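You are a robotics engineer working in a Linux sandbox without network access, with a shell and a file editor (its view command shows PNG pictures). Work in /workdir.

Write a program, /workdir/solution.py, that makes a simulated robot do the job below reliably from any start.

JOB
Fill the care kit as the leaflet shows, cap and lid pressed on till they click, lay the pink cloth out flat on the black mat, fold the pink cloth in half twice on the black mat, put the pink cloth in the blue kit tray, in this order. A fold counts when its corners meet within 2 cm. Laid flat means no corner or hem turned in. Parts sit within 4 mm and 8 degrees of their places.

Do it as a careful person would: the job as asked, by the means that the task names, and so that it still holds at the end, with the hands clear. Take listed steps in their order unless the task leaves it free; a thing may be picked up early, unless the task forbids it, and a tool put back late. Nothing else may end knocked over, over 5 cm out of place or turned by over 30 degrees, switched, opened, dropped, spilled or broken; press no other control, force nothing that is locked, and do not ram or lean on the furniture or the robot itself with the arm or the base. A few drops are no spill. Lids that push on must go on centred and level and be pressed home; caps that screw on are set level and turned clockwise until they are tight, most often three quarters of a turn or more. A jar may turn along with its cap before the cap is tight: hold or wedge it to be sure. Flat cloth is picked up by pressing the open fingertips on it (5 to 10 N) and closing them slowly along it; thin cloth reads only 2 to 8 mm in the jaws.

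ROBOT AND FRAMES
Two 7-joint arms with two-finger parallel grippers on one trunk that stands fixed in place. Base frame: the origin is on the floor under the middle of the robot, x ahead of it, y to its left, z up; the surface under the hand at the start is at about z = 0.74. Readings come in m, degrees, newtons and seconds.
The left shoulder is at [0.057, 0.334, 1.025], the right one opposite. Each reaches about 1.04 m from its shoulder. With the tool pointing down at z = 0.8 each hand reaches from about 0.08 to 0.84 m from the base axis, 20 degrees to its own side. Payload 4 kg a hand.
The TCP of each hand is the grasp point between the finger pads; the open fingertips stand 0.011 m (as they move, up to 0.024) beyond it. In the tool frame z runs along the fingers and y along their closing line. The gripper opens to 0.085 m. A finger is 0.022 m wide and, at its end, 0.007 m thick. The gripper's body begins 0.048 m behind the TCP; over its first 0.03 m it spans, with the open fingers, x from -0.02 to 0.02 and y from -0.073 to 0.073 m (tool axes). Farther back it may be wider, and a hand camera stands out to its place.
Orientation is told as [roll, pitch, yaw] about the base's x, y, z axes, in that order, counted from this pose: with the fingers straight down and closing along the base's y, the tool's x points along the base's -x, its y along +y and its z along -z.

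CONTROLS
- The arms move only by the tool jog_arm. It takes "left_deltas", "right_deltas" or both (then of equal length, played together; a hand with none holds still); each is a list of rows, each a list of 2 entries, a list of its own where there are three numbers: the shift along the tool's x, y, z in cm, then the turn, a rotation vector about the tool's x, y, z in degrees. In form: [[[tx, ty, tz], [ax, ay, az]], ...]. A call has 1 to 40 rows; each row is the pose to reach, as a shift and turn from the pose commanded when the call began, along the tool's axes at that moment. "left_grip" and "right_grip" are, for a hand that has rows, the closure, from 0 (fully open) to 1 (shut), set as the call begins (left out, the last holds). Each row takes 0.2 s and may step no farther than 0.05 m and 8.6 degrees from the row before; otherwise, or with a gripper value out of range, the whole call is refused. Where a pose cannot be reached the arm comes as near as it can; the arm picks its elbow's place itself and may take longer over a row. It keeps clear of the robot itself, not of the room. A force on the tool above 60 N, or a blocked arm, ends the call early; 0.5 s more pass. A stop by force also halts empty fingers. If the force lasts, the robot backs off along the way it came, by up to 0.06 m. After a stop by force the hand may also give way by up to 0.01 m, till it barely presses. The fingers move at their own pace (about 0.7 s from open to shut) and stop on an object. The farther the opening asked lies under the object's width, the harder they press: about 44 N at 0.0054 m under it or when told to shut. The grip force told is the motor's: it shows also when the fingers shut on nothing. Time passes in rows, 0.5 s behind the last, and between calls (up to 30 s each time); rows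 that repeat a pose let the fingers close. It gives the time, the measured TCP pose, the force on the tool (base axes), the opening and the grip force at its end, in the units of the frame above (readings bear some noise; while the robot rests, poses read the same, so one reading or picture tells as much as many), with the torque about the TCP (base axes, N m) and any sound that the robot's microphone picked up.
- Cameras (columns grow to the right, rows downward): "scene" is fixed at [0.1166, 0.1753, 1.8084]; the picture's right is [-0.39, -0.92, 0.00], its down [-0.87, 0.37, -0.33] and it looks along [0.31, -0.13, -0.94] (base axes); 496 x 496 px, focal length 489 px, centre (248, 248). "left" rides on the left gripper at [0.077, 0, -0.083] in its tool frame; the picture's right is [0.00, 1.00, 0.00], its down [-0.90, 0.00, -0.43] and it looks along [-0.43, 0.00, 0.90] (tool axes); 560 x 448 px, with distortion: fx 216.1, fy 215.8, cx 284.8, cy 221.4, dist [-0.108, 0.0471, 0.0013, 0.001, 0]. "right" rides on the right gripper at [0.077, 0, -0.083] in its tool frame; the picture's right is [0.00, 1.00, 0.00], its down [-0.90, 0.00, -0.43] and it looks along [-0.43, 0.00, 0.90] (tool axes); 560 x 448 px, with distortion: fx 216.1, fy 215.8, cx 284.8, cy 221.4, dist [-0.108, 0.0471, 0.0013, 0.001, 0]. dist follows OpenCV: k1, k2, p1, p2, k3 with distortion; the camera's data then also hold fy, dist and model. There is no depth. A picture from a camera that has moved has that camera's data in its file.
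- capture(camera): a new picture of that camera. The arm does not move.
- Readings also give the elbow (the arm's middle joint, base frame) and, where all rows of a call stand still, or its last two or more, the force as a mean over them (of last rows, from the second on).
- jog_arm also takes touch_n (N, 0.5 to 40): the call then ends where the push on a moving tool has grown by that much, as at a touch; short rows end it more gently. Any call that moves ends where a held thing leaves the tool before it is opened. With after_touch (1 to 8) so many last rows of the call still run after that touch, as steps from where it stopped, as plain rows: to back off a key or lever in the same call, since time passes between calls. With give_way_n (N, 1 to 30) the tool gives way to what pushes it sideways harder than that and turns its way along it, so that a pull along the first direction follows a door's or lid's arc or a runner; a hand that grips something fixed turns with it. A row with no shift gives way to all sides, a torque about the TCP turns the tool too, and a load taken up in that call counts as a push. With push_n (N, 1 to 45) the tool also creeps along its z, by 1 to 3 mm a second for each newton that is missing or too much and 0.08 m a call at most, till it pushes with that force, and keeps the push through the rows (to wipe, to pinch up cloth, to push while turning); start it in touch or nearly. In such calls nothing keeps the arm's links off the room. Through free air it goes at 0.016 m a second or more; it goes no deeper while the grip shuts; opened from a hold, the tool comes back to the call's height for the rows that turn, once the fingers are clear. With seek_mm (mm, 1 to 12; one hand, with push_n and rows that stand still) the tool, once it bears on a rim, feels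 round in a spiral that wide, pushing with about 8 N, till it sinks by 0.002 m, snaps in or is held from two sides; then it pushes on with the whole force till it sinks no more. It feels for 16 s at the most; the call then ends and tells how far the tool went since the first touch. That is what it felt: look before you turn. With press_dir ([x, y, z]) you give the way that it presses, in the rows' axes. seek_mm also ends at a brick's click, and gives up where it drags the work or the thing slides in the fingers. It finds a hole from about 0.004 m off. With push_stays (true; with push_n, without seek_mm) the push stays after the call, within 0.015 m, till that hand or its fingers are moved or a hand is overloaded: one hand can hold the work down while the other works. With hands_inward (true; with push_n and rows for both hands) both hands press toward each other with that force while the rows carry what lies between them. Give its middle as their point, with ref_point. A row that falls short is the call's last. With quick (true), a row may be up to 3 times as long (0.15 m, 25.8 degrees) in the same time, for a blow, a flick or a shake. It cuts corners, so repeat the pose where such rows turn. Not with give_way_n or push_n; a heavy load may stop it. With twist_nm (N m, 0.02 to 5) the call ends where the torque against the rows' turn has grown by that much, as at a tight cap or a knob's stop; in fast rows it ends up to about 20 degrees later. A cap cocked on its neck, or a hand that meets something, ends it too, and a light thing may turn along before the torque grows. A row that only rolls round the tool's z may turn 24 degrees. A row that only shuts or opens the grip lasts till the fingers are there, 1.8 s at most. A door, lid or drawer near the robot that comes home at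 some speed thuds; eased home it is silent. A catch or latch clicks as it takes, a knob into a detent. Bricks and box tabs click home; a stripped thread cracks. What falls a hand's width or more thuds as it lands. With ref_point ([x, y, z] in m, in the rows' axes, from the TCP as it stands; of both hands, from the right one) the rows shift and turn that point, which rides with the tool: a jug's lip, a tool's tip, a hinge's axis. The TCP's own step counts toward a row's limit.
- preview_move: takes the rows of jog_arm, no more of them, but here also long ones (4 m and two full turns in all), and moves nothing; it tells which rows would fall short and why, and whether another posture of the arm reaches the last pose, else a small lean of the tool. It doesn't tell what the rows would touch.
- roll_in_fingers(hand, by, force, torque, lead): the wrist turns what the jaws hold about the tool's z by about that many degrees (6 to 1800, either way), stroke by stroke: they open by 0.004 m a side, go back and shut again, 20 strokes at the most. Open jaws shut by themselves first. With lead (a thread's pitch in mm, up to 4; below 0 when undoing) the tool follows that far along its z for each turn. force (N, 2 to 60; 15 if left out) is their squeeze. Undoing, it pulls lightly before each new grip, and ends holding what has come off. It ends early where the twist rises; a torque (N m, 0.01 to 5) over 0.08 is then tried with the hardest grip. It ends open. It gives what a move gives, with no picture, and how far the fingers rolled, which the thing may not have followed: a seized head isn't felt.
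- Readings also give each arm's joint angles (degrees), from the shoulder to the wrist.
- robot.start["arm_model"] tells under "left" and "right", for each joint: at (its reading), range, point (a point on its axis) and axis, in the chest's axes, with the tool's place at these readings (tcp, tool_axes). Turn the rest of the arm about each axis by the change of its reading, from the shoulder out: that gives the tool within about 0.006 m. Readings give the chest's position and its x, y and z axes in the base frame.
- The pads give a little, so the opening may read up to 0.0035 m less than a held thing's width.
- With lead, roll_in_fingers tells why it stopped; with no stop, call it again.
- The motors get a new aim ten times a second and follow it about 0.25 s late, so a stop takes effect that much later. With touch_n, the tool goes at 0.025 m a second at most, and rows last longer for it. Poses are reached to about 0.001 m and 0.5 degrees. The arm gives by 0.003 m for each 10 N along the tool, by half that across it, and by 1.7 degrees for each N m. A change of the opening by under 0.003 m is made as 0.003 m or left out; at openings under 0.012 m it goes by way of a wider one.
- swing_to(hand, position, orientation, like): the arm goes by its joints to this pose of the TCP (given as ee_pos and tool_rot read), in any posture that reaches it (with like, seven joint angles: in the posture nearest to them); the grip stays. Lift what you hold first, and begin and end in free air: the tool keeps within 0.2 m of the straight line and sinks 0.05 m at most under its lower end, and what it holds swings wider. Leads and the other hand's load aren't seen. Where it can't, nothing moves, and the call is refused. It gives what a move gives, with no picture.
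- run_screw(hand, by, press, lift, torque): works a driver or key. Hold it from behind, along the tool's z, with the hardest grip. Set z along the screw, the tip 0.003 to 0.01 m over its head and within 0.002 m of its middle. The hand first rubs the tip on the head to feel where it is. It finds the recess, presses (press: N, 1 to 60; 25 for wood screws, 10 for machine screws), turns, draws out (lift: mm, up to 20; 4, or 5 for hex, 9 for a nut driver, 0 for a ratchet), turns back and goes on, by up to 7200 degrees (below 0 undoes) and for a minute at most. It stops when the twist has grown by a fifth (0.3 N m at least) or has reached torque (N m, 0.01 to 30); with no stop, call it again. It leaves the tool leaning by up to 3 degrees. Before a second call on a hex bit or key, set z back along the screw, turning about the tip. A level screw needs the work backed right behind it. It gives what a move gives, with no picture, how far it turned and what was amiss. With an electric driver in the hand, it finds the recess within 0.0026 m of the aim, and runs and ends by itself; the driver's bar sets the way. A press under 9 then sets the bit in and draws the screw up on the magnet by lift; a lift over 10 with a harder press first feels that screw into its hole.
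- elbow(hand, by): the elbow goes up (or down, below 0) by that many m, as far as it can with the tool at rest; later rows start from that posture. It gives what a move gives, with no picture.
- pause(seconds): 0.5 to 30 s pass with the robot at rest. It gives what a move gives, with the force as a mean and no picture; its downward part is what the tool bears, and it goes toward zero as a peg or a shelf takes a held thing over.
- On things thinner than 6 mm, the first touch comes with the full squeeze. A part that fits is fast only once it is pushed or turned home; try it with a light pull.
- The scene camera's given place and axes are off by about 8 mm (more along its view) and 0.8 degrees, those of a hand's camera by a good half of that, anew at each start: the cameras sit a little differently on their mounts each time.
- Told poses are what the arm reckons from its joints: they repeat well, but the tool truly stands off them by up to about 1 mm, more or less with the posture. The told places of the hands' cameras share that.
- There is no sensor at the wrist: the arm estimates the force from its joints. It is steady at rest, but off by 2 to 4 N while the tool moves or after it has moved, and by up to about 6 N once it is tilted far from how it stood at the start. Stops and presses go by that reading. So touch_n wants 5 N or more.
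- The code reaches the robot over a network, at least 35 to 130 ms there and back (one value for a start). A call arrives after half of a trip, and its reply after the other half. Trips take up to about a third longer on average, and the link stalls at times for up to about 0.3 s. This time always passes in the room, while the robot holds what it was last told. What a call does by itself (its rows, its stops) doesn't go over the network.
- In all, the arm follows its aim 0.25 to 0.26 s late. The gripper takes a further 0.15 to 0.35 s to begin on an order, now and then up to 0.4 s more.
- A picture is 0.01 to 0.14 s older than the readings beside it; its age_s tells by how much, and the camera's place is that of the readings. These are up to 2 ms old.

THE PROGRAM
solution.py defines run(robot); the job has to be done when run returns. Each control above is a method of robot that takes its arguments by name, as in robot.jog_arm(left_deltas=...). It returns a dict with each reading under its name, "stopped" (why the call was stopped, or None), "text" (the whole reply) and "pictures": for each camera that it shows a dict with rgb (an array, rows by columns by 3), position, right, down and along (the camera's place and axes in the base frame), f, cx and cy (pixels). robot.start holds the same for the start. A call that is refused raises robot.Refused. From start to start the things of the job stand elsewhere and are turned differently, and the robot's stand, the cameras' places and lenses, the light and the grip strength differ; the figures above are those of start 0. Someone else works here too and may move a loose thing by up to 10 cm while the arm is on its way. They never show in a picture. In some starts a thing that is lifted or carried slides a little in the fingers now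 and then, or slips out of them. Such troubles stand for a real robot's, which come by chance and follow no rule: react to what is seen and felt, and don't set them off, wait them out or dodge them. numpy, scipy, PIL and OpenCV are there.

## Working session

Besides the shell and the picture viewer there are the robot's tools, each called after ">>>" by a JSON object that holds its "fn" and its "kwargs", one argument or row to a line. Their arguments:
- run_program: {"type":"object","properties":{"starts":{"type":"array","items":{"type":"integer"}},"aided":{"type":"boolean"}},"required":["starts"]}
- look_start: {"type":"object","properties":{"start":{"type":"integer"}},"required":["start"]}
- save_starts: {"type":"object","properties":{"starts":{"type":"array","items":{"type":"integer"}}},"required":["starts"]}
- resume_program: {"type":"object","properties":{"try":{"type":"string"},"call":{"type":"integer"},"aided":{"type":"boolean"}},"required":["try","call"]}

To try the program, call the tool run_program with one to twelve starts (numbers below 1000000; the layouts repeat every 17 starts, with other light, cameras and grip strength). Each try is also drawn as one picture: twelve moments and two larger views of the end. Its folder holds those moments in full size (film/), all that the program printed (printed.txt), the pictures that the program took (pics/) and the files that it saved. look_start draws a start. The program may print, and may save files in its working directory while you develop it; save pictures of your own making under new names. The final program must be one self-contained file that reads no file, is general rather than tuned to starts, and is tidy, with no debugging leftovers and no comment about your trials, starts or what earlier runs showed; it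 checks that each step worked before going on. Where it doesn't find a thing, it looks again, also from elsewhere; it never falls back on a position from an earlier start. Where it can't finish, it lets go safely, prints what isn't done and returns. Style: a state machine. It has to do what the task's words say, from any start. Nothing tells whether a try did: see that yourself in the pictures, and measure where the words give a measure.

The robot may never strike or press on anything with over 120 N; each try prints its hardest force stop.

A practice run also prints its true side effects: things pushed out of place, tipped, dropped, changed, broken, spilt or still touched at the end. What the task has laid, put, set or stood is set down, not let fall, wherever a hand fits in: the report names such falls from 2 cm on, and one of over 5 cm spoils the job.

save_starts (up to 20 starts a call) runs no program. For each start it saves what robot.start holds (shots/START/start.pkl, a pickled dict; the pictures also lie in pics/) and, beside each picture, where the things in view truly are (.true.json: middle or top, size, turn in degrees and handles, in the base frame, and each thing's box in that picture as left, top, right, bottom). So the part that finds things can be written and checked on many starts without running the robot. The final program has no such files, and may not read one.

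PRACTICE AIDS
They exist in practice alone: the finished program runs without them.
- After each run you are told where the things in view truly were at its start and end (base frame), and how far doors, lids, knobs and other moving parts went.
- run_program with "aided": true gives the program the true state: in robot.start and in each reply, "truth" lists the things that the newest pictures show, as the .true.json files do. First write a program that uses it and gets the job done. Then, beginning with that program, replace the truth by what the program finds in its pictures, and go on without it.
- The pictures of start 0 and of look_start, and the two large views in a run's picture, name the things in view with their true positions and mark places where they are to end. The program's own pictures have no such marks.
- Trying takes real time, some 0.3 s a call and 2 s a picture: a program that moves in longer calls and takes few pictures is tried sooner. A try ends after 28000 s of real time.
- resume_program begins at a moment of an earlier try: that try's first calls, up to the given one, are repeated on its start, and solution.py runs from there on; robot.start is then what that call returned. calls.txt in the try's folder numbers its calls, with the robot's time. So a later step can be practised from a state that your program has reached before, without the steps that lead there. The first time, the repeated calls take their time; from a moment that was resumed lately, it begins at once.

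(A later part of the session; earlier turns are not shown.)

```bash
cd /workdir && cat src/20_view.py src/40_cloth.py src/90_run.py
```

```text
# ---------------------------------------------------------------------------- pictures

TABLE_COLOUR = np.array([77.0, 145.0, 123.0])
COLOURS = ('table', 'tray', 'grey', 'white', 'dark', 'red', 'orange', 'brown', 'yellow', 'green',
           'blue', 'purple')


def sort_colours(rgb):
    """How well each pixel fits each of COLOURS, with the green table as the white balance."""
    red, green, blue = np.moveaxis(rgb, -1, 0)
    table = rgb[(green > 1.4 * red) & (green > 0.98 * blue) & (green > 50)]
    gain = TABLE_COLOUR / np.median(table, 0) if len(table) > 500 else 1.0
    balanced = (cv2.GaussianBlur(rgb, (0, 0), 0.6) * gain / 255).astype(np.float32)
    hue, sat, value = np.moveaxis(cv2.cvtColor(balanced, cv2.COLOR_RGB2HSV), -1, 0)

    def tint(middle, half, least):
        return ramp(np.abs(wrap(hue - middle)), half + 8, half) * ramp(sat, least - 0.12, least)

    pale = ramp(sat, 0.36, 0.24)
    glare = np.maximum(tint(42, 20, 0.2), pale) * ramp(value, 0.55, 0.7)
    return np.stack([
        tint(161, 7, 0.33), tint(217, 10, 0.36), pale * ramp(value, 0.22, 0.32),
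        pale * ramp(value, 0.36, 0.52), np.maximum(ramp(value, 0.2, 0.13), pale * ramp(value, 0.5, 0.4)),
        tint(0, 9, 0.55), np.maximum(tint(33, 14, 0.3) * ramp(value, 0.4, 0.55), glare), tint(27, 15, 0.42),
        tint(60, 12, 0.5), tint(134, 11, 0.5), tint(212, 10, 0.62), tint(270, 15, 0.28)], -1)


class View:
    """A picture by the camera of the hand at pose. mount (a turn and a shift) corrects the camera's place."""

    def __init__(self, picture, pose, opening, mount):
        self.rgb = picture['rgb'].astype(np.float32)
        self.told_origin = pose.point + pose.axes @ CAMERA_ON_TOOL
        self.told_axes = Rotation.from_matrix(
            np.array([picture['right'], picture['down'], picture['along']]).T).as_matrix()
        self.focal = np.array([picture['f'], picture.get('fy', picture['f'])])
        self.centre = np.array([picture['cx'], picture['cy']]) - 0.5
        self.dist = np.array(picture.get('dist', np.zeros(5)), float)
        self.remount(mount)
        self.colours = sort_colours(self.rgb)
        hidden = np.pad(np.zeros(np.subtract(self.rgb.shape[:2], 2), np.uint8), 1, constant_values=1)
        for piece in hand_pieces(opening)[:8]:
            pixels = self.project(pose.point + piece @ pose.axes.T)
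            cv2.fillConvexPoly(hidden, cv2.convexHull(pixels.astype(np.int32)), 1)
        self.free = cv2.dilate(hidden, np.ones((9, 9))) == 0

    def remount(self, mount):
        self.axes = self.told_axes @ Rotation.from_rotvec(mount[:3]).as_matrix()
        self.origin = self.told_origin + self.told_axes @ mount[3:]

    def project(self, points):
        local = (points - self.origin) @ self.axes
        depth = np.maximum(local[..., 2], 1e-3)
        x, y = local[..., 0] / depth, local[..., 1] / depth
        k1, k2, p1, p2, k3 = self.dist
        r2 = np.minimum(x * x + y * y, 6.0)
        gain = 1 + r2 * (k1 + r2 * (k2 + r2 * k3))
        bent = np.stack([x * gain + 2 * p1 * x * y + p2 * (r2 + 2 * x * x),
                         y * gain + 2 * p2 * x * y + p1 * (r2 + 2 * y * y)], -1)
        return bent * self.focal + self.centre

    def pixels(self, points):
        u, v = np.moveaxis(np.rint(self.project(points).clip(-1, 1e4)).astype(int), -1, 0)
        return v.clip(0, self.rgb.shape[0] - 1), u.clip(0, self.rgb.shape[1] - 1)

    def shows(self, points):
        return self.free[self.pixels(points)]

    def sample(self, image, points):
        pixels = np.moveaxis(self.project(points)[..., ::-1], -1, 0)
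        return map_coordinates(image, pixels, order=1, mode='nearest')

    def colour_at(self, points, colour):
        """How well the points fit a colour, given by its name or by one number for each point."""
        return self.colours[(*self.pixels(points), COLOURS.index(colour) if isinstance(colour, str) else colour)]

    def edges(self, image, points, normals, span):
        """For each point: how far along its normal the image rises most steeply, and by how much."""
        step = 0.0002
        offsets = np.arange(-span - 0.002, span + 0.002, step)
        profile = self.sample(image, points[:, None] + offsets[:, None] * normals[:, None])
        slope = gaussian_filter1d(profile, 3.0, axis=1, order=1, mode='nearest')
        peak = slope[:, 10:-10].argmax(1) + 10
        before, top, after = (slope[np.arange(len(points)), peak + k] for k in (-1, 0, 1))
        fine = np.clip(0.5 * (before - after) / np.minimum(before - 2 * top + after, -1e-9), -1, 1)
        clear = (top >= before) & (top >= after) & self.shows(points)
        return offsets[peak] + step * fine, top * clear


def opened(mask, size):
    """The mask without what is thinner than size."""
    return cv2.morphologyEx(mask.astype(np.uint8), cv2.MORPH_OPEN, np.ones((size, size))) > 0


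def largest(mask):
    """The mask's largest connected patch."""
    count, labels, stats, _ = cv2.connectedComponentsWithStats(mask.astype(np.uint8))
    return labels == 1 + stats[1:, cv2.CC_STAT_AREA].argmax() if count > 1 else mask


def spot_rectangle(view, colour, z, least_area):
    """The middle, the sides and the turn of the largest patch of this colour at height z, or None."""
    cells = at(view.origin, z) + grid(0.5, 0.005)
    patch = cells[largest(opened(square(view.shows(cells) & (view.colour_at(cells, colour) > 0.5)), 7)).ravel()]
    return cv2.minAreaRect(patch[:, :2].astype(np.float32)) if len(patch) * 0.005 ** 2 > least_area else None


@dataclass(frozen=True, eq=False)
class Outline:
    """Points on a thing's edges, in its own frame; the normals lead to where shade(rgb) is higher."""
    points: np.ndarray
    normals: np.ndarray
    shade: np.ndarray


def rectangle(low, high, z):
    """Points on a rectangle's sides, clear of its corners, and their outward normals."""
    points, normals = [], []
    for along, across in ((0, 1), (1, 0)):
        for side, sign in ((low, -1), (high, 1)):
            for t in np.linspace(low[along] + 0.015, high[along] - 0.015, 24):
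                points.append(np.eye(3)[along] * t + np.eye(3)[across] * side[across] + UP * z)
                normals.append(np.eye(3)[across] * sign)
    return np.array(points), np.array(normals)


def align(outline, place, views, mount=None):
    """Moves place till the outline lies on the edges in the views; corrects mount too if given.

    Returns the place, the mount and the share of the outline in view that found its edge.
    """
    def placed(x):
        return Place(at(x[:2], place.origin[2]), math.degrees(x[2]))

    def misfits(x):
        moved = placed(x).world(outline.points)
        found = [] if mount is None else [x[3:6] / 0.03, x[6:] / 0.02]
        for view, (keep, pixels, across) in zip(views, seen):
            if mount is not None:
                view.remount(x[3:])
            found.append(((view.project(moved[keep]) - pixels) * across).sum(1))
        return np.concatenate(found)

    x = np.r_[place.origin[:2], math.radians(place.turn), [] if mount is None else mount]
    for span in (0.014, 0.008, 0.004, 0.002, 0.002):
        points, normals = placed(x).world(outline.points), outline.normals @ spin(placed(x).turn).T
        seen = []
        for view in views:
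            offsets, strength = view.edges(view.rgb @ outline.shade, points, normals, span)
            keep = strength > 0.35
            edge = (points + offsets[:, None] * normals)[keep]
            pixels = view.project(edge)
            tangent = unit(view.project(edge + 0.001 * np.cross(UP, normals[keep])) - pixels)
            seen.append((keep, pixels, tangent[:, ::-1] * [1, -1]))
        if sum(keep.sum() for keep, _, _ in seen) < 30:
            return place, mount, 0.0
        x = least_squares(misfits, x, loss='cauchy', f_scale=150 * span, x_scale=0.001).x
    good = (np.abs(misfits(x)) < 0.8).sum() / sum(view.shows(points).sum() for view in views)
    return placed(x), x[3:], good


# ---------------------------------------------------------------------------- the cloth

SIDE = 0.298
MAT_HALF = np.array([0.195, 0.22])
MAT_OUTLINE = Outline(*rectangle(-MAT_HALF, MAT_HALF, 0.0), np.array([-0.5, 1.0, 0.0]))


def spot_mat(view):
    """A rough place of the black mat, or None."""
    black = spot_rectangle(view, 'dark', TABLE, 0.06)
    if black is None or abs(max(black[1]) - 2 * MAT_HALF[1]) > 0.04:
        return None
    middle, sides, turn = black
    return Place(at(middle, TABLE), wrap(2 * (turn + 90 * (sides[0] > sides[1]))) / 2)


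def is_pink(rgb):
    red, green, blue = np.moveaxis(rgb, -1, 0)
    excess = 0.65 * red + 0.35 * blue - green
    return (excess > np.maximum(12, 0.12 * red)) & (blue > 0.85 * green) & (red > 0.97 * blue) & (green > 0.35 * red)


class Room:
    """What the hands must keep clear of at the mat: the filled kit, and all that hides the table behind the mat."""

    STEP = 0.005

    def __init__(self, mat, views, tray, standing):
        self.mat, self.tray, self.standing = mat, tray, standing
        cells = mat.origin + grid(0.6, self.STEP)
        on_mat = self.margin(cells) > -0.005
        free = (cells[:, 0] < mat.origin[0] + 0.13) | (np.abs(tray.local(cells)[:, :2]) < TRAY_HALF + 0.015).all(1)
        for view in views:
            free |= view.shows(cells) & ((view.colour_at(cells, 'table') > 0.4) | is_pink(view.rgb[view.pixels(cells)])
                                         | on_mat & (view.colour_at(cells, 'dark') > 0.5))
        self.first, self.gaps = cells[0], distance_transform_edt(~opened(square(~free), 5)) * self.STEP

    def margin(self, points):
        """How far inside the mat's edges the points lie."""
        return (MAT_HALF - np.abs(self.mat.local(points)[..., :2])).min(-1)

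    def on_table(self, points, margin):
        """Do the points lie this far inside the table's edges and the tray's side?"""
        x, y, _ = np.moveaxis(self.mat.local(points), -1, 0)
        return np.minimum.reduce([x + 0.225, 0.27 - y, y + 0.225]) > margin

    def gap(self, points):
        """How far the points lie from what stands behind the mat."""
        index = np.rint((points - self.first) / self.STEP).astype(int).clip(0, len(self.gaps) - 1)
        return self.gaps[index[..., 0], index[..., 1]]

    def admits(self, pose, body):
        """Is there room for the hand, given by the points of its body, at pose?"""
        points = pose.point + body @ pose.axes.T
        return self.gap(points).min() > 0.012 and clearance(points, self.tray, self.standing) > 0.008

    def touching(self, hand, point, heading, opening=0.0, level=False, most=54):
        """The pose with the fingertips on point that leans least, or None. If level, both touch."""
        body = np.vstack(hand_pieces(opening))
        for pitch, roll in LEANS:
            if math.hypot(pitch, roll) > most:
                return None
            if roll == 0 or not level and pitch % 9 == roll % 9 == 0:
                pose = fingertips_on(point, heading, pitch, roll, opening)
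                if reachable(hand, pose) and reachable(hand, pose.shifted(UP * 0.04)) and self.admits(pose, body):
                    return pose


def fingertips_on(point, heading, pitch, roll, opening):
    """The pose in which the fingertips' middle is over point and their lowest edge as high as it."""
    pose = Pose(point, heading, pitch, roll)
    edge = np.abs(pose.axes[2, :2]) @ [0.011, opening / 2 + 0.007]
    return pose.holding([0, 0, tip_length(opening)], point + UP * edge)


def line_through(points):
    """A line's middle and direction, and how far the points stray from it."""
    middle = points.mean(0)
    along = np.linalg.svd(points - middle, full_matrices=False)[2][0]
    along *= np.sign(along @ (points[-1] - points[0]))
    return middle, along, np.abs((points - middle) @ np.cross(UP, along)).max()


def crossing(point, along, other, other_along):
    return point + along * np.linalg.lstsq(np.array([along, -other_along]).T, other - point, rcond=None)[0][0]


def hem_shift(view, points, outward):
    """How far outward the cloth's edge lies from the points where it was, or None if it is not near them."""
    offsets, strength = view.edges(np.maximum(view.rgb @ [1, -1, 0], 0), points, np.tile(-outward, (len(points), 1)), 0.012)
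    return -np.median(offsets[strength > 0.3]) if (strength > 0.3).mean() > 0.5 else None


@dataclass(frozen=True, eq=False)
class Tip:
    """A point where the cloth's outline turns. flaw is near 0 where it looks like a true, flat corner."""
    index: int
    point: np.ndarray
    ahead: np.ndarray  # the outline's direction from here, counterclockwise
    behind: np.ndarray  # and clockwise
    angle: float
    flaw: float

    @property
    def inward(self):
        return unit(self.ahead + self.behind)

    @property
    def inside(self):
        """Where a fingertip just fits on it."""
        return self.point + 0.016 * self.inward


class Shape:
    """The cloth as seen from above. Its outline has a point each mm, counterclockwise."""

    def __init__(self, outline):
        self.outline = outline
        moments = cv2.moments((outline[:, :2] * 1000).astype(np.float32))
        self.area = moments['m00'] / 1e6
        self.middle = at(np.array([moments['m10'], moments['m01']]) / moments['m00'] / 1000, outline[0, 2])
        behind, ahead = (np.roll(outline, shift, 0) - outline for shift in (14, -14))
        angles = np.degrees(np.arctan2(np.cross(ahead, behind)[:, 2], (ahead * behind).sum(1))) % 360
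        self.tips = [self.tip(k) for k in np.flatnonzero(angles < 140)
                     if angles[k] == angles.take(k + np.arange(-12, 13), mode='wrap').min()]

    def stretch(self, index, first, last):
        """The outline's points from first to last mm beyond index."""
        return self.outline.take(index + np.arange(first, last, np.sign(last)), 0, mode='wrap')

    def tip(self, index):
        (middle, ahead, stray), (other, behind, other_stray) = (
            line_through(self.stretch(index, 5 * way, 30 * way)) for way in (1, -1))
        angle = (bearing(behind) - bearing(ahead)) % 360
        apex = crossing(middle, ahead, other, behind)
        blunt = norm(self.stretch(index, -6, 7) - apex).min()
        bowed = max(line_through(self.stretch(index, 5 * way, 70 * way))[2] for way in (1, -1))
        flaw = (abs(angle - 90) / 10 + max(0, blunt - 0.0015) / 0.001 + max(0, stray - 0.0006, other_stray - 0.0006) / 0.0007
                + min(1.0, max(0, bowed - 0.002) / 0.003))
        return Tip(index, apex if blunt < 0.005 else self.outline[index], ahead, behind, angle, flaw)

    def edge(self, tip, way, distance):
        """The outline at this distance from the tip, counterclockwise (way 1) or clockwise (-1):
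        its point, its direction away from the tip, and how far it strays from a straight line on the way."""
        mm = round(distance * 1000)
        point, along, _ = line_through(self.stretch(tip.index, (mm - 16) * way, (mm + 17) * way))
        return point, along, line_through(self.stretch(tip.index, 5 * way, (mm + 17) * way))[2]

    def corners(self):
        """Where the lines of its four sides meet: near right, far right, far left, near left."""
        middle, _, turn = cv2.minAreaRect(self.outline[:, :2].astype(np.float32))
        offsets, sides = self.outline - at(middle, self.middle[2]), []
        for outward in (towards(wrap(4 * turn) / 4 + a) for a in (180, -90, 0, 90)):
            along = offsets @ np.cross(UP, outward)
            side = self.outline[(offsets @ outward > 0) & (np.abs(along) < 0.75 * along.max())]
            x, y, *point = cv2.fitLine(side[:, :2].astype(np.float32) * 1000, cv2.DIST_HUBER, 0, 0.01, 0.01).ravel()
            sides.append((at(point, self.middle[2] * 1000) / 1000, at((x, y), 0)))
        return np.array([crossing(*sides[k], *sides[(k + 1) % 4]) for k in range(4)])

    @cached_property
    def whole(self):
        """The place of the whole square whose sides follow most of the outline."""
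        def flush(values):
            low, high = values.min() + SIDE / 2, values.max() - SIDE / 2
            middles = (low, high) if low - high > 0.012 else [(low + high) / 2]
            return max((np.exp(-((np.abs(values - middle) - SIDE / 2) / 0.005) ** 2).sum(), middle) for middle in middles)

        def fit(turn):
            (one, x), (other, y) = (flush(values) for values in (self.outline @ spin(turn)).T[:2])
            return one + other, Place(spin(turn) @ [x, y, self.middle[2]], turn)

        return max(map(fit, np.arange(-45, 45, 0.5)), key=lambda option: option[0])[1]

    def shortfalls(self):
        """Points round the whole square, and the way from the outline to each."""
        rim = self.whole.world([point for point in grid(SIDE / 2, SIDE / 4) if np.abs(point).max() > 0.4 * SIDE])
        return rim, rim - self.outline[norm(rim[:, None] - self.outline).argmin(1)]

    def is_flat(self):
        return self.area > 0.96 * SIDE ** 2 and norm(self.shortfalls()[1]).max() < 0.01

    def is_rectangle(self, width, length):
        """Is this the shape of layers of that size whose edges lie on each other?"""
        sides = sorted(cv2.minAreaRect(self.outline[:, :2].astype(np.float32))[1])
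        return np.abs(np.subtract(sides, (width, length))).max() < 0.018 and self.area > 0.84 * width * length

    def dragged(self, start, ends, points):
        """Where the points get to and how far the cloth turns, as it trails behind start going to each of the ends."""
        arm, axis, shifts = norm(start - self.middle), unit(start - self.middle), ends - start
        off = np.arctan2(np.cross(axis, shifts)[:, 2], shifts @ axis)
        turns = off - 2 * np.arctan(np.tan(off / 2) * np.exp(-norm(shifts) / (arm + self.area / 6 / arm)))
        spins = Rotation.from_rotvec(turns[:, None] * UP).as_matrix()
        return ends[:, None] + np.einsum('kij,pj->kpi', spins, points - start), np.degrees(turns)

    def hem(self, outward, point):
        """The outline's outermost point on the line through point, as a finger's width meets it."""
        beside = np.abs((self.outline - point) @ np.cross(UP, outward))
        return point + outward * ((self.outline[beside < beside.min() + 0.01] - point) @ outward).max()

    def share_beyond(self, a, b):
        """The share of the area that lies to the right of the line from a to b."""
        right = np.cross(UP, unit(a - b))
        cut = self.outline - np.minimum((self.outline - a) @ right, 0)[:, None] * right
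        return cv2.contourArea(cut[:, :2].astype(np.float32)) / self.area


def cloth_shape(view, middle, room, z=TABLE):
    """The shape of the cloth round middle, or None, and whether all of it is in view."""
    cells = at(middle, z) + grid(0.34, 0.001)
    image = square(np.stack([view.sample(view.rgb[..., k], cells) for k in range(3)], -1))
    red, shown = image[..., 0], square(view.shows(cells))
    glaring = (red > 200) & square((room.margin(cells) > 0) & (room.gap(cells) > 0.01))
    mask = largest(opened(shown & (is_pink(cv2.GaussianBlur(image, (0, 0), 1)) | glaring), 7)).astype(np.uint8)
    if mask.sum() < 3000:
        return None, False
    # The edge lies where the red is halfway between the cloth's and the ground's.
    inside, near = (grow(mask, np.ones((7, 7))) > 0 for grow in (cv2.erode, cv2.dilate))
    high, low = (cv2.GaussianBlur(red * zone, (0, 0), 4) / (cv2.GaussianBlur(np.float32(zone), (0, 0), 4) + 1e-9)
                 for zone in (inside, ~near))
    mask = inside | near & np.where(high > low + 25, red > (high + low) / 2, mask > 0)
    contour = max(cv2.findContours(mask.astype(np.uint8), cv2.RETR_EXTERNAL, cv2.CHAIN_APPROX_NONE)[0], key=len)[:, 0]
    outline = gaussian_filter1d(square(cells)[contour[:, 1], contour[:, 0]], 1.0, axis=0, mode='wrap')
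    outline = outline[::int(np.sign(cv2.contourArea(outline[:, :2].astype(np.float32), True)))]
    outline = np.vstack([outline, outline[:1]])
    run = np.r_[0, np.cumsum(norm(np.diff(outline, axis=0)))]
    outline = np.stack([np.interp(np.arange(0, run[-1], 0.001), run, column) for column in outline.T], -1)
    return Shape(outline), bool(np.pad(shown[1:-1, 1:-1], 1)[near].all())


def run(robot):
    hands = Hands(robot)
    kit = KitJob(hands)
    try:
        kit.run()
        ClothJob(hands, kit.tray, kit.standing()).run()
    except GiveUp as reason:
        print('Not done:', reason)
```

```bash
cd /workdir && cat src/50_job.py dev/spy.py && cat dev/rows.py
```

```text
# ---------------------------------------------------------------------------- the state machines

REST = {'left': Pose(np.array([0.5, 0.35, 1.05]), 0, 20), 'right': Pose(np.array([0.4, -0.4, 1.05]), 20, 20)}
OVER_PARTS = TABLE + 0.11  # nothing of the kit stands this high


def lookout(hand, point, height, heading=0.0, pitch=0.0):
    """The pose that has the hand's camera straight above point."""
    return reaching(hand, CAMERA_ON_TOOL, at(point, TABLE + height), heading, pitch)


class Machine:
    """Each state is a method that does one step and returns the next state, or None at the end."""

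    def __init__(self, hands):
        self.hands = hands
        self.tries = {}

    def run(self):
        state = self.begin
        while state:
            try:
                state = state()
            except Interrupted as reason:
                print('Interrupted:', reason)
                self.count('recover', 12)
                state = self.recover

    def count(self, what, most):
        """Counts a try at something and gives up when there have been too many."""
        self.tries[what] = self.tries.get(what, 0) + 1
        if self.tries[what] > most:
            raise GiveUp(f'too many tries: {what}')
        return self.tries[what]

    def look_from(self, hand, pose, opening=None):
        now = self.hands.pose[hand]
        self.hands.move(**{hand: [now.at_least(min(pose.point[2], OVER_PARTS + 0.03)), pose]}, opening=opening)
        return self.hands.look(hand)


KIT_ORDER = ('tin', 'blower', 'mist', 'lid', 'cap', 'brush', 'swab', 'dropper')  # the leaflet's steps
CLOSURES = {'lid': ('tin', 0.024), 'cap': ('mist', 0.066)}  # what it closes, and how high it sits on that
FINGER_ROOM = 0.016


class KitJob(Machine):
    """Fills the kit with the right hand."""

    def __init__(self, hands):
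        super().__init__(hands)
        self.tray = None
        self.views = []  # the last survey of the loose parts
        self.loose = {}  # name: foot, of the parts on the table
        self.seated = {}  # name: foot in the tray's frame
        self.held = None  # (name, the hand's pose at the part's foot)
        self.goal = None  # the hand's pose when the held part is home

    # ---- finding the kit

    def begin(self):
        for hand in ('left', 'right'):
            self.hands.swing(hand, REST[hand])
        self.hands.set_opening(FULL_OPENING, 'left', 'right')
        return self.calibrate

    def empty_pockets(self):
        return [name for name in POCKETS if name not in self.seated]

    def find_tray(self):
        """Looks over the table from one spot after another till the tray shows."""
        for spot in ((0.52, -0.2), (0.42, -0.05), (0.62, -0.3), (0.45, -0.4)):
            view = self.look_from('right', lookout('right', spot, 0.45, pitch=12))
            rough = spot_tray(view)
            if rough:
                self.tray, _, share = align(tray_outline(self.empty_pockets()), rough, [view])
                if share > 0.35:
                    return view
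        raise GiveUp('the tray is nowhere to be seen')

    def calibrate(self):
        """Finds how the right camera sits on its hand, from views of the pockets from several sides."""
        self.count('calibrate', 3)
        views = [self.find_tray()]
        block = self.tray.world([-0.1, 0, 0])
        ahead = azimuth('right', block)
        for heading, height in ((0, 0.23), (90, 0.23), (0, 0.32), (-90, 0.23)):
            spot = block + 0.02 * towards(ahead + heading)
            views.append(self.look_from('right', lookout('right', spot, height, ahead + heading)))
        self.tray, mount, share = align(tray_outline(POCKETS), self.tray, views, self.hands.mounts['right'])
        if share < 0.75:
            return self.calibrate
        self.hands.mounts['right'] = mount
        return self.survey

    def survey(self):
        """Finds the parts that are still on the table."""
        spots = ((-0.12, -0.1), (0.03, -0.12), (0.16, -0.14), (0.18, -0.33), (0.03, -0.33), (-0.12, -0.33))
        self.views = [self.look_from('right', lookout('right', self.tray.origin + [x, y, 0], 0.36, pitch=16))
                      for x, y in spots]
        feet = self.tray.origin + [0.08, -0.15, 0] + grid(0.36, 0.004)
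        feet = feet[(np.abs(self.tray.local(feet)[:, :2]) > TRAY_HALF + 0.005).any(1)]
        self.loose = {}
        for name, part in PARTS.items():
            if name not in self.seated:
                foot, likeness = part.spot(self.views, feet)
                if likeness > 0.35:
                    self.loose[name] = foot
                    feet = feet[norm(feet - foot) > part.radius + 0.006]
        return self.pick

    # ---- filling the kit

    def seat_of(self, name):
        """Where the part's foot belongs."""
        if name in CLOSURES:
            under, height = CLOSURES[name]
            return self.tray.world(self.seated[under]) + UP * height
        return at(self.tray.world(POCKETS[name]), TRAY_FLOOR)

    def standing(self, *but):
        feet = {**self.loose, **{name: self.tray.world(foot) for name, foot in self.seated.items()}}
        return [(PARTS[name], foot) for name, foot in feet.items() if name not in but]

    def setting_pose(self, name, pitch):
        under = CLOSURES.get(name, (name,))[0]
        return best_pose(PARTS[name], self.seat_of(name), pitch, 0.008, self.tray, self.standing(name, under))

    def picking_pose(self, name):
        """The hold that leaves most room, both where the part stands and where it goes."""
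        best = (math.inf, None)
        for pitch in sorted(range(-36, 37, 4), key=abs):
            if abs(pitch) / 6 < best[0]:
                cost, pose = best_pose(PARTS[name], self.loose[name], pitch, FINGER_ROOM, self.tray,
                                       self.standing(name), self.views)
                if pose:
                    cost += abs(pitch) / 6 + self.setting_pose(name, pitch)[0]
                    best = min(best, (cost, pose), key=lambda option: option[0])
        if best[1] is None:
            raise GiveUp(f'the {name} is out of reach')
        return best[1]

    def look_down_on(self, point, pose, hanging=0.025):
        """A view from straight above point, with the hand turned much as in pose and its load over all parts."""
        above = replace(pose, pitch=np.clip(pose.pitch, -8, 16)).holding(CAMERA_ON_TOOL, point)
        above = above.at_least(OVER_PARTS + hanging)
        if not reachable('right', above):
            heading = azimuth('right', point) if pose.pitch >= 0 else pose.heading
            above = lookout('right', point, 0.25 + hanging, heading)
        self.hands.move(right=[self.hands.pose['right'].at_least(OVER_PARTS + hanging), above])
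        return self.hands.look('right')

    def measure(self, name, foot, pose, views=()):
        """The exact foot of the part if it stands at about the given one, else None."""
        part = PARTS[name]
        view = self.look_down_on(foot, pose)
        foot = at(centre_of_rings(view, foot + UP * part.rim_height, part.rim_radius), foot[2])
        return foot if part.likeness([view, *views], np.array([foot + UP * part.height / 2]))[0] > 0.3 else None

    def pick(self):
        name = next((name for name in KIT_ORDER if name not in self.seated), None)
        if name is None:
            return None
        self.count(name, 5)
        if name not in self.loose:
            return self.survey
        part, pose = PARTS[name], self.picking_pose(name)
        foot = self.measure(name, self.loose[name], pose)
        if foot is None:
            return self.survey
        pose = holding_pose(part, foot, pose.heading, pose.pitch)
        self.hands.move(right=pose.at_least(OVER_PARTS + 0.025), opening=part.width + FINGER_ROOM)
        if self.hands.feel('right', pose, 8):
            raise Interrupted('the fingers met something')
        self.hands.set_opening(part.width - 0.011, 'right')
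        if not -0.009 < self.hands.opening('right') - part.width < 0.003:
            raise Interrupted('the fingers are empty')
        self.held = name, pose.shifted(-foot)
        del self.loose[name]
        return self.carry

    def carry(self):
        name, hold = self.held
        part = PARTS[name]
        pose = self.setting_pose(name, hold.pitch)[1]
        view = self.look_down_on(self.seat_of(name), pose, hold.point[2])
        tray, _, share = align(tray_outline(self.empty_pockets()), self.tray, [view])
        if share < 0.35:
            self.find_tray()
            return self.carry
        self.tray = tray
        seat = self.seat_of(name)
        if name in CLOSURES:
            under = PARTS[CLOSURES[name][0]]
            rim = centre_of_rings(view, at(seat, TRAY_FLOOR + under.rim_height), under.rim_radius)
            entry = TRAY_FLOOR + under.height
        else:
            rim = centre_of_rings(view, at(seat, BLOCK_TOP), POCKETS[name][2])
            entry = BLOCK_TOP
        self.goal = holding_pose(part, at(rim, seat[2]), pose.heading, hold.pitch)
        self.hands.move(right=[self.goal.at_least(OVER_PARTS + hold.point[2]),
                               self.goal.shifted(UP * (entry - seat[2] + 0.02))])
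        return self.press_on if name in CLOSURES else self.insert

    def short_of_goal(self):
        return self.hands.measured('right').point[2] - self.goal.point[2]

    def insert(self):
        self.hands.feel('right', self.goal.shifted(-UP * 0.004))
        if self.short_of_goal() > 0.003:
            self.hands.press('right', 12, 3, seek_mm=4)
        return self.let_go

    def press_on(self):
        self.hands.feel('right', self.goal.shifted(-UP * 0.004))
        for force in (20, 30):
            if not self.hands.heard_click():
                self.hands.press('right', force, 6)
        return self.let_go

    def let_go(self):
        name, _ = self.held
        self.hands.set_opening(PARTS[name].width + 0.008, 'right')
        self.held = None
        self.hands.move(right=self.hands.pose['right'].at_least(OVER_PARTS + 0.035))
        seat = self.seat_of(name)
        foot = self.measure(name, seat, self.hands.pose['right'], [self.hands.look('right')])
        if foot is None or norm(foot - seat) > 0.003:
            return self.survey
        self.seated[name] = self.tray.local(seat)
        return self.pick

    def recover(self):
        self.held = None
        self.hands.set_opening(min(FULL_OPENING, self.hands.opening('right') + 0.015), 'right')
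        return self.survey


# ---- development wrapper
import builtins, time as _time, pickle as _pickle
_log = open('log.txt', 'a', buffering=1)
def print(*a): builtins.print(*a, file=_log)
_NAMES = dict(tin='silver polish tin', blower='red dust blower', mist='blue mist bottle', lid='purple tin lid', cap='orange pump cap', brush='yellow port brush', swab='green swab tube', dropper='brown dropper bottle', tray='blue kit tray', cloth='pink cloth', mat='black mat')
def _r(v, k=1000, n=1): return (np.asarray(v, float) * k).round(n).tolist()
def _i(v): return np.rint(np.asarray(v, float) * 1000).astype(int).tolist()
class Spy:
    def __init__(s, r):
        s.r = r; s.start = r.start; s.Refused = r.Refused; s.n = 0; s.truth = {}; s.t0 = _time.time(); s.take(r.start); s.last = r.start; s.job = None; s.story = []; s.state = ''; s.dbg = None
    def take(s, out):
        s.truth.update({t['name']: t for t in out.get('truth', [])})
    def T(s, n): return s.truth.get(_NAMES[n])
    def C(s): return np.array(s.T('cloth')['own_corners']) if s.T('cloth') else None
    def __getattr__(s, name):
        def call(**kw):
            out = getattr(s.r, name)(**kw); s.n += 1; s.take(out)
            if name != 'capture': s.last = out
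            notes = ' '.join(l for l in out['text'].split('\n') if not l.startswith(('left_', 'right_', 'time_s', 'chest', 'left joints', 'right joints', 'truth')))
            if name == 'capture':
                h = kw['camera']; print(f'  #{s.n} capture {h}')
                if h == 'scene': return out
                cv2.imwrite(f'shot_{s.n:03d}.png', out['pictures'][h]['rgb'][..., ::-1]) if isinstance(s.job, ClothJob) else 0; q = s.job.hands.measured(h); _pickle.dump((out['pictures'][h], (q.point, *q.angles), s.job.hands.opening(h), s.job.hands.mounts.get(h), out.get('truth')), open(f'cap_{s.n:03d}.pkl', 'wb'))
            else:
                hs = [h for h in ('left', 'right') if h + '_deltas' in kw or kw.get('hand') == h]
                opts = {k: (round(float(v), 2) if isinstance(v, float) else v) for k, v in kw.items() if not k.endswith('deltas') and k not in ('press_dir', 'position', 'orientation', 'like')}
                print(f'  #{s.n} t={out["time_s"]}', opts, *[f"{h[0]} {_r(out[h+'_ee_pos'])} {out[h+'_tool_rot']} F={out[h+'_force']} w={out[h+'_gripper_width']*1000:.1f}/{out[h+'_gripper_force']}" for h in hs], notes[:260])
                if getattr(s.job, 'held', None) and s.T(s.job.held[0]): t = s.T(s.job.held[0]); print('      inhand', s.job.held[0], _r(np.array(t['centre']) - out['right_ee_pos'], n=0), t['tilt'])
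                if isinstance(s.job, ClothJob) and s.job.mat and s.T('cloth'): print('      cloth', _i(s.C() - s.job.mat.origin), s.T('cloth').get('lies_open'))
            return out
        return call
def _trace(cls, name, show=None):
    f = getattr(cls, name)
    def g(self, *a, **k):
        if show is None:
            SPY.job = self; SPY.state = name; print(f'STATE {name} t={SPY.last.get("time_s")} wall={_time.time()-SPY.t0:.0f}')
        out = f(self, *a, **k)
        if show: print('   ', name, show(self, out, *a))
        return out
    g.__name__ = name
    setattr(cls, name, g)
def _tracef(name, show):
    f = globals()[name]
    def g(*a, **k):
        out = f(*a, **k); print('   ', name, show(out, *a)); return out
    globals()[name] = g
def _err(n, p):
    t = SPY.T(n)
    return f'{n} {_r(p)}' + (f' err {_r((np.array(p) - t["centre"])[:2])} z {t["foot_top_z"]} tilt {t["tilt"]}' if t else '')
_PN = {id(p): n for n, p in PARTS.items()}
_HELP = {'find_mat', 'empty_pockets', 'standing', 'short_of_goal', 'holds', 'let_go_', 'look_at_cloth'}
for _c in (KitJob, ClothJob):
    for _n in [n for n, f in vars(_c).items() if hasattr(f, '__code__') and n not in _HELP and f.__code__.co_argcount == 1 and not f.__code__.co_flags & 4]: _trace(_c, _n)
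_trace(KitJob, 'measure', lambda s, o, n, *a: None if o is None else _err(n, o))
_trace(KitJob, 'picking_pose', lambda s, o, n: (n, o.angles.round()))
_trace(Part, 'spot', lambda s, o, *a: (_err(_PN[id(s)], o[0]), round(float(o[1]), 2)))
_tracef('align', lambda o, *a: (_r(o[0].origin[:2]), round(o[0].turn, 2), None if o[1] is None else _r(o[1]), round(float(o[2]), 2)))
_tracef('centre_of_rings', lambda o, v, g, *a: (_r(o), 'moved', _r((o - g)[:2])))

def _px(p): return tuple(int(round(x)) for x in ((SPY.dbg[1][1] + .27 - p[1]) * 1000, (SPY.dbg[1][0] + .27 - p[0]) * 1000))
def _save(): cv2.imwrite(SPY.dbg[2], SPY.dbg[0])
def _note(text):
    SPY.story.append(text); print('  NOTE', text)
    if SPY.dbg: SPY.dbg[3] += 1; cv2.putText(SPY.dbg[0], text, (4, 540 - 24 * SPY.dbg[3]), 0, .8, (0, 255, 255), 2, cv2.LINE_AA); _save()
def _drawn(o, view, middle, room, z=TABLE):
    shape, whole = o
    if shape is None or not whole: return None
    cells = at(middle, z) + grid(0.27, 0.001)[::-1]
    im = np.ascontiguousarray(square(np.stack([view.sample(view.rgb[..., k], cells) for k in (2, 1, 0)], -1)).astype(np.uint8))
    im[square((room.gap(cells) > 0) & (room.gap(cells) < .006))] = (0, 0, 200)
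    SPY.dbg = [im, middle, f'dbg_{SPY.n:03d}.png', 0]
    for t in shape.tips:
        c = (0, 255, 0) if t.flaw < 2 else (0, 160, 255)
        cv2.circle(im, _px(t.point), 5, c, 1, cv2.LINE_AA); cv2.putText(im, f'{t.flaw:.1f}', np.add(_px(t.point), (7, -5)).tolist(), 0, .6, c, 1, cv2.LINE_AA)
    C = SPY.C()
    if C is not None:
        for k, c in enumerate(C):
            cv2.drawMarker(im, _px(c), (255, 255, 0), cv2.MARKER_TILTED_CROSS, 7); cv2.putText(im, f'c{k}' + (f':{(c[2]-TABLE)*1000:.0f}' if c[2] > TABLE + .0075 else ''), np.add(_px(c), (5, 18)).tolist(), 0, .6, (255, 255, 0), 1, cv2.LINE_AA)
    _note(f'{shape.area / SIDE ** 2 * 100:.0f}'); print('    open', SPY.T('cloth') and SPY.T('cloth').get('lies_open'))
    folds = getattr(SPY.job, 'folds', 0)
    if C is not None and folds == 1:
        o = np.argsort(-C[:, 1]); L, R = (sorted(k, key=lambda i: -SPY.flat[i, 0]) for k in (o[:2], o[2:]))
        _note('T-B' + ''.join(str(_i((C[k[1]] - C[k[0]])[:2])).replace(' ', '') for k in (L, R)))
    elif C is not None and folds == 2: _note(f'all{_i(norm(C[:, None] - C).max())}')
    elif C is not None: SPY.flat = C
    return round(shape.area, 4), [(_i(t.point[:2] - room.mat.origin[:2]), round(t.angle), round(float(t.flaw), 1)) for t in shape.tips]
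_tracef('cloth_shape', _drawn)
_tracef('hem_shift', lambda o, *a: o and _r(o))
def _slid(s, o, way):
    cv2.arrowedLine(SPY.dbg[0], _px(way[0].tip), _px(way[-1].tip), (0, 0, 255), 2, cv2.LINE_AA, tipLength=.1); _save(); SPY.story.append('S')
    return [(_i(q.tip - s.mat.origin), q.angles.round().tolist()) for q in way]
_trace(ClothMoves, 'slide', _slid)
def _pinched(s, o, holds):
    out = []
    for h, hold in holds.items():
        p = hold.pose.point + hold.pose.axes[:, 2] * tip_length(hold.grip.opening); y = hold.pose.axes[:, 1] * hold.grip.opening / 2
        cv2.line(SPY.dbg[0], _px(p - y), _px(p + y), (255, 0, 0) if s.holding(h) else (0, 0, 255), 2, cv2.LINE_AA); cv2.putText(SPY.dbg[0], h[0], np.add(_px(p), (6, 0)).tolist(), 0, .6, (255, 0, 0), 1, cv2.LINE_AA)
        out.append((h, hold.pose.angles.round().tolist(), round(hold.turn), s.hands.opening(h)))
    _save(); SPY.story.append('P' + '/'.join(f'{s.hands.opening(h) * 1000:.1f}' for h in holds))
    return out
_trace(ClothMoves, 'pinch', _pinched)
_trace(Shape, 'is_flat', lambda s, o: (o, _i(norm(s.shortfalls()[1]).max()), s.whole.turn))
_trace(Shape, 'is_rectangle', lambda s, o, w, l: (o, _i(sorted(cv2.minAreaRect(s.outline[:, :2].astype(np.float32))[1])), round(s.area / w / l, 2)))
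def _trailed(s, o, *a):
    SPY.story.append('J' + '/'.join(f'{v * 1000:.1f}' for v in o.values())); return o
_trace(ClothMoves, 'trail', _trailed)
_run = run
def run(robot):
    global SPY
    SPY = Spy(robot)
    try: _run(SPY)
    finally: print('STORY', ' '.join(SPY.story))
    builtins.print(" ".join(SPY.story)[-120:])
"""rows.py RUN cols size [starts] [first]: one row of top views for each start"""
import sys,glob,re,cv2,numpy as np
no,cols,size=sys.argv[1],int(sys.argv[2]),int(sys.argv[3]); first=int(sys.argv[5]) if len(sys.argv)>5 else 0
ds=sorted(glob.glob(f'/workdir/runs/{no}*'),key=lambda d:int(re.findall(r'\d+',d)[-1]))
if len(sys.argv)>4 and sys.argv[4]!='all': ds=[d for d in ds if re.findall(r'\d+',d)[-1] in sys.argv[4].split(',')]
L=[]
for d in ds:
    fs=sorted(glob.glob(d+'/dbg_*.png'),key=lambda f:int(re.findall(r'\d+',f)[-1]))[first:][:cols]
    row=[cv2.resize(cv2.imread(f),(size,size),interpolation=cv2.INTER_AREA) for f in fs]
    while len(row)<cols: row.append(np.zeros((size,size,3),np.uint8))
    row=np.hstack(row); cv2.putText(row,'s'+re.findall(r'\d+',d)[-1],(4,14),0,.5,(0,255,255),1,cv2.LINE_AA); L.append(row)
cv2.imwrite('/workdir/v/m.png',np.vstack(L))
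```

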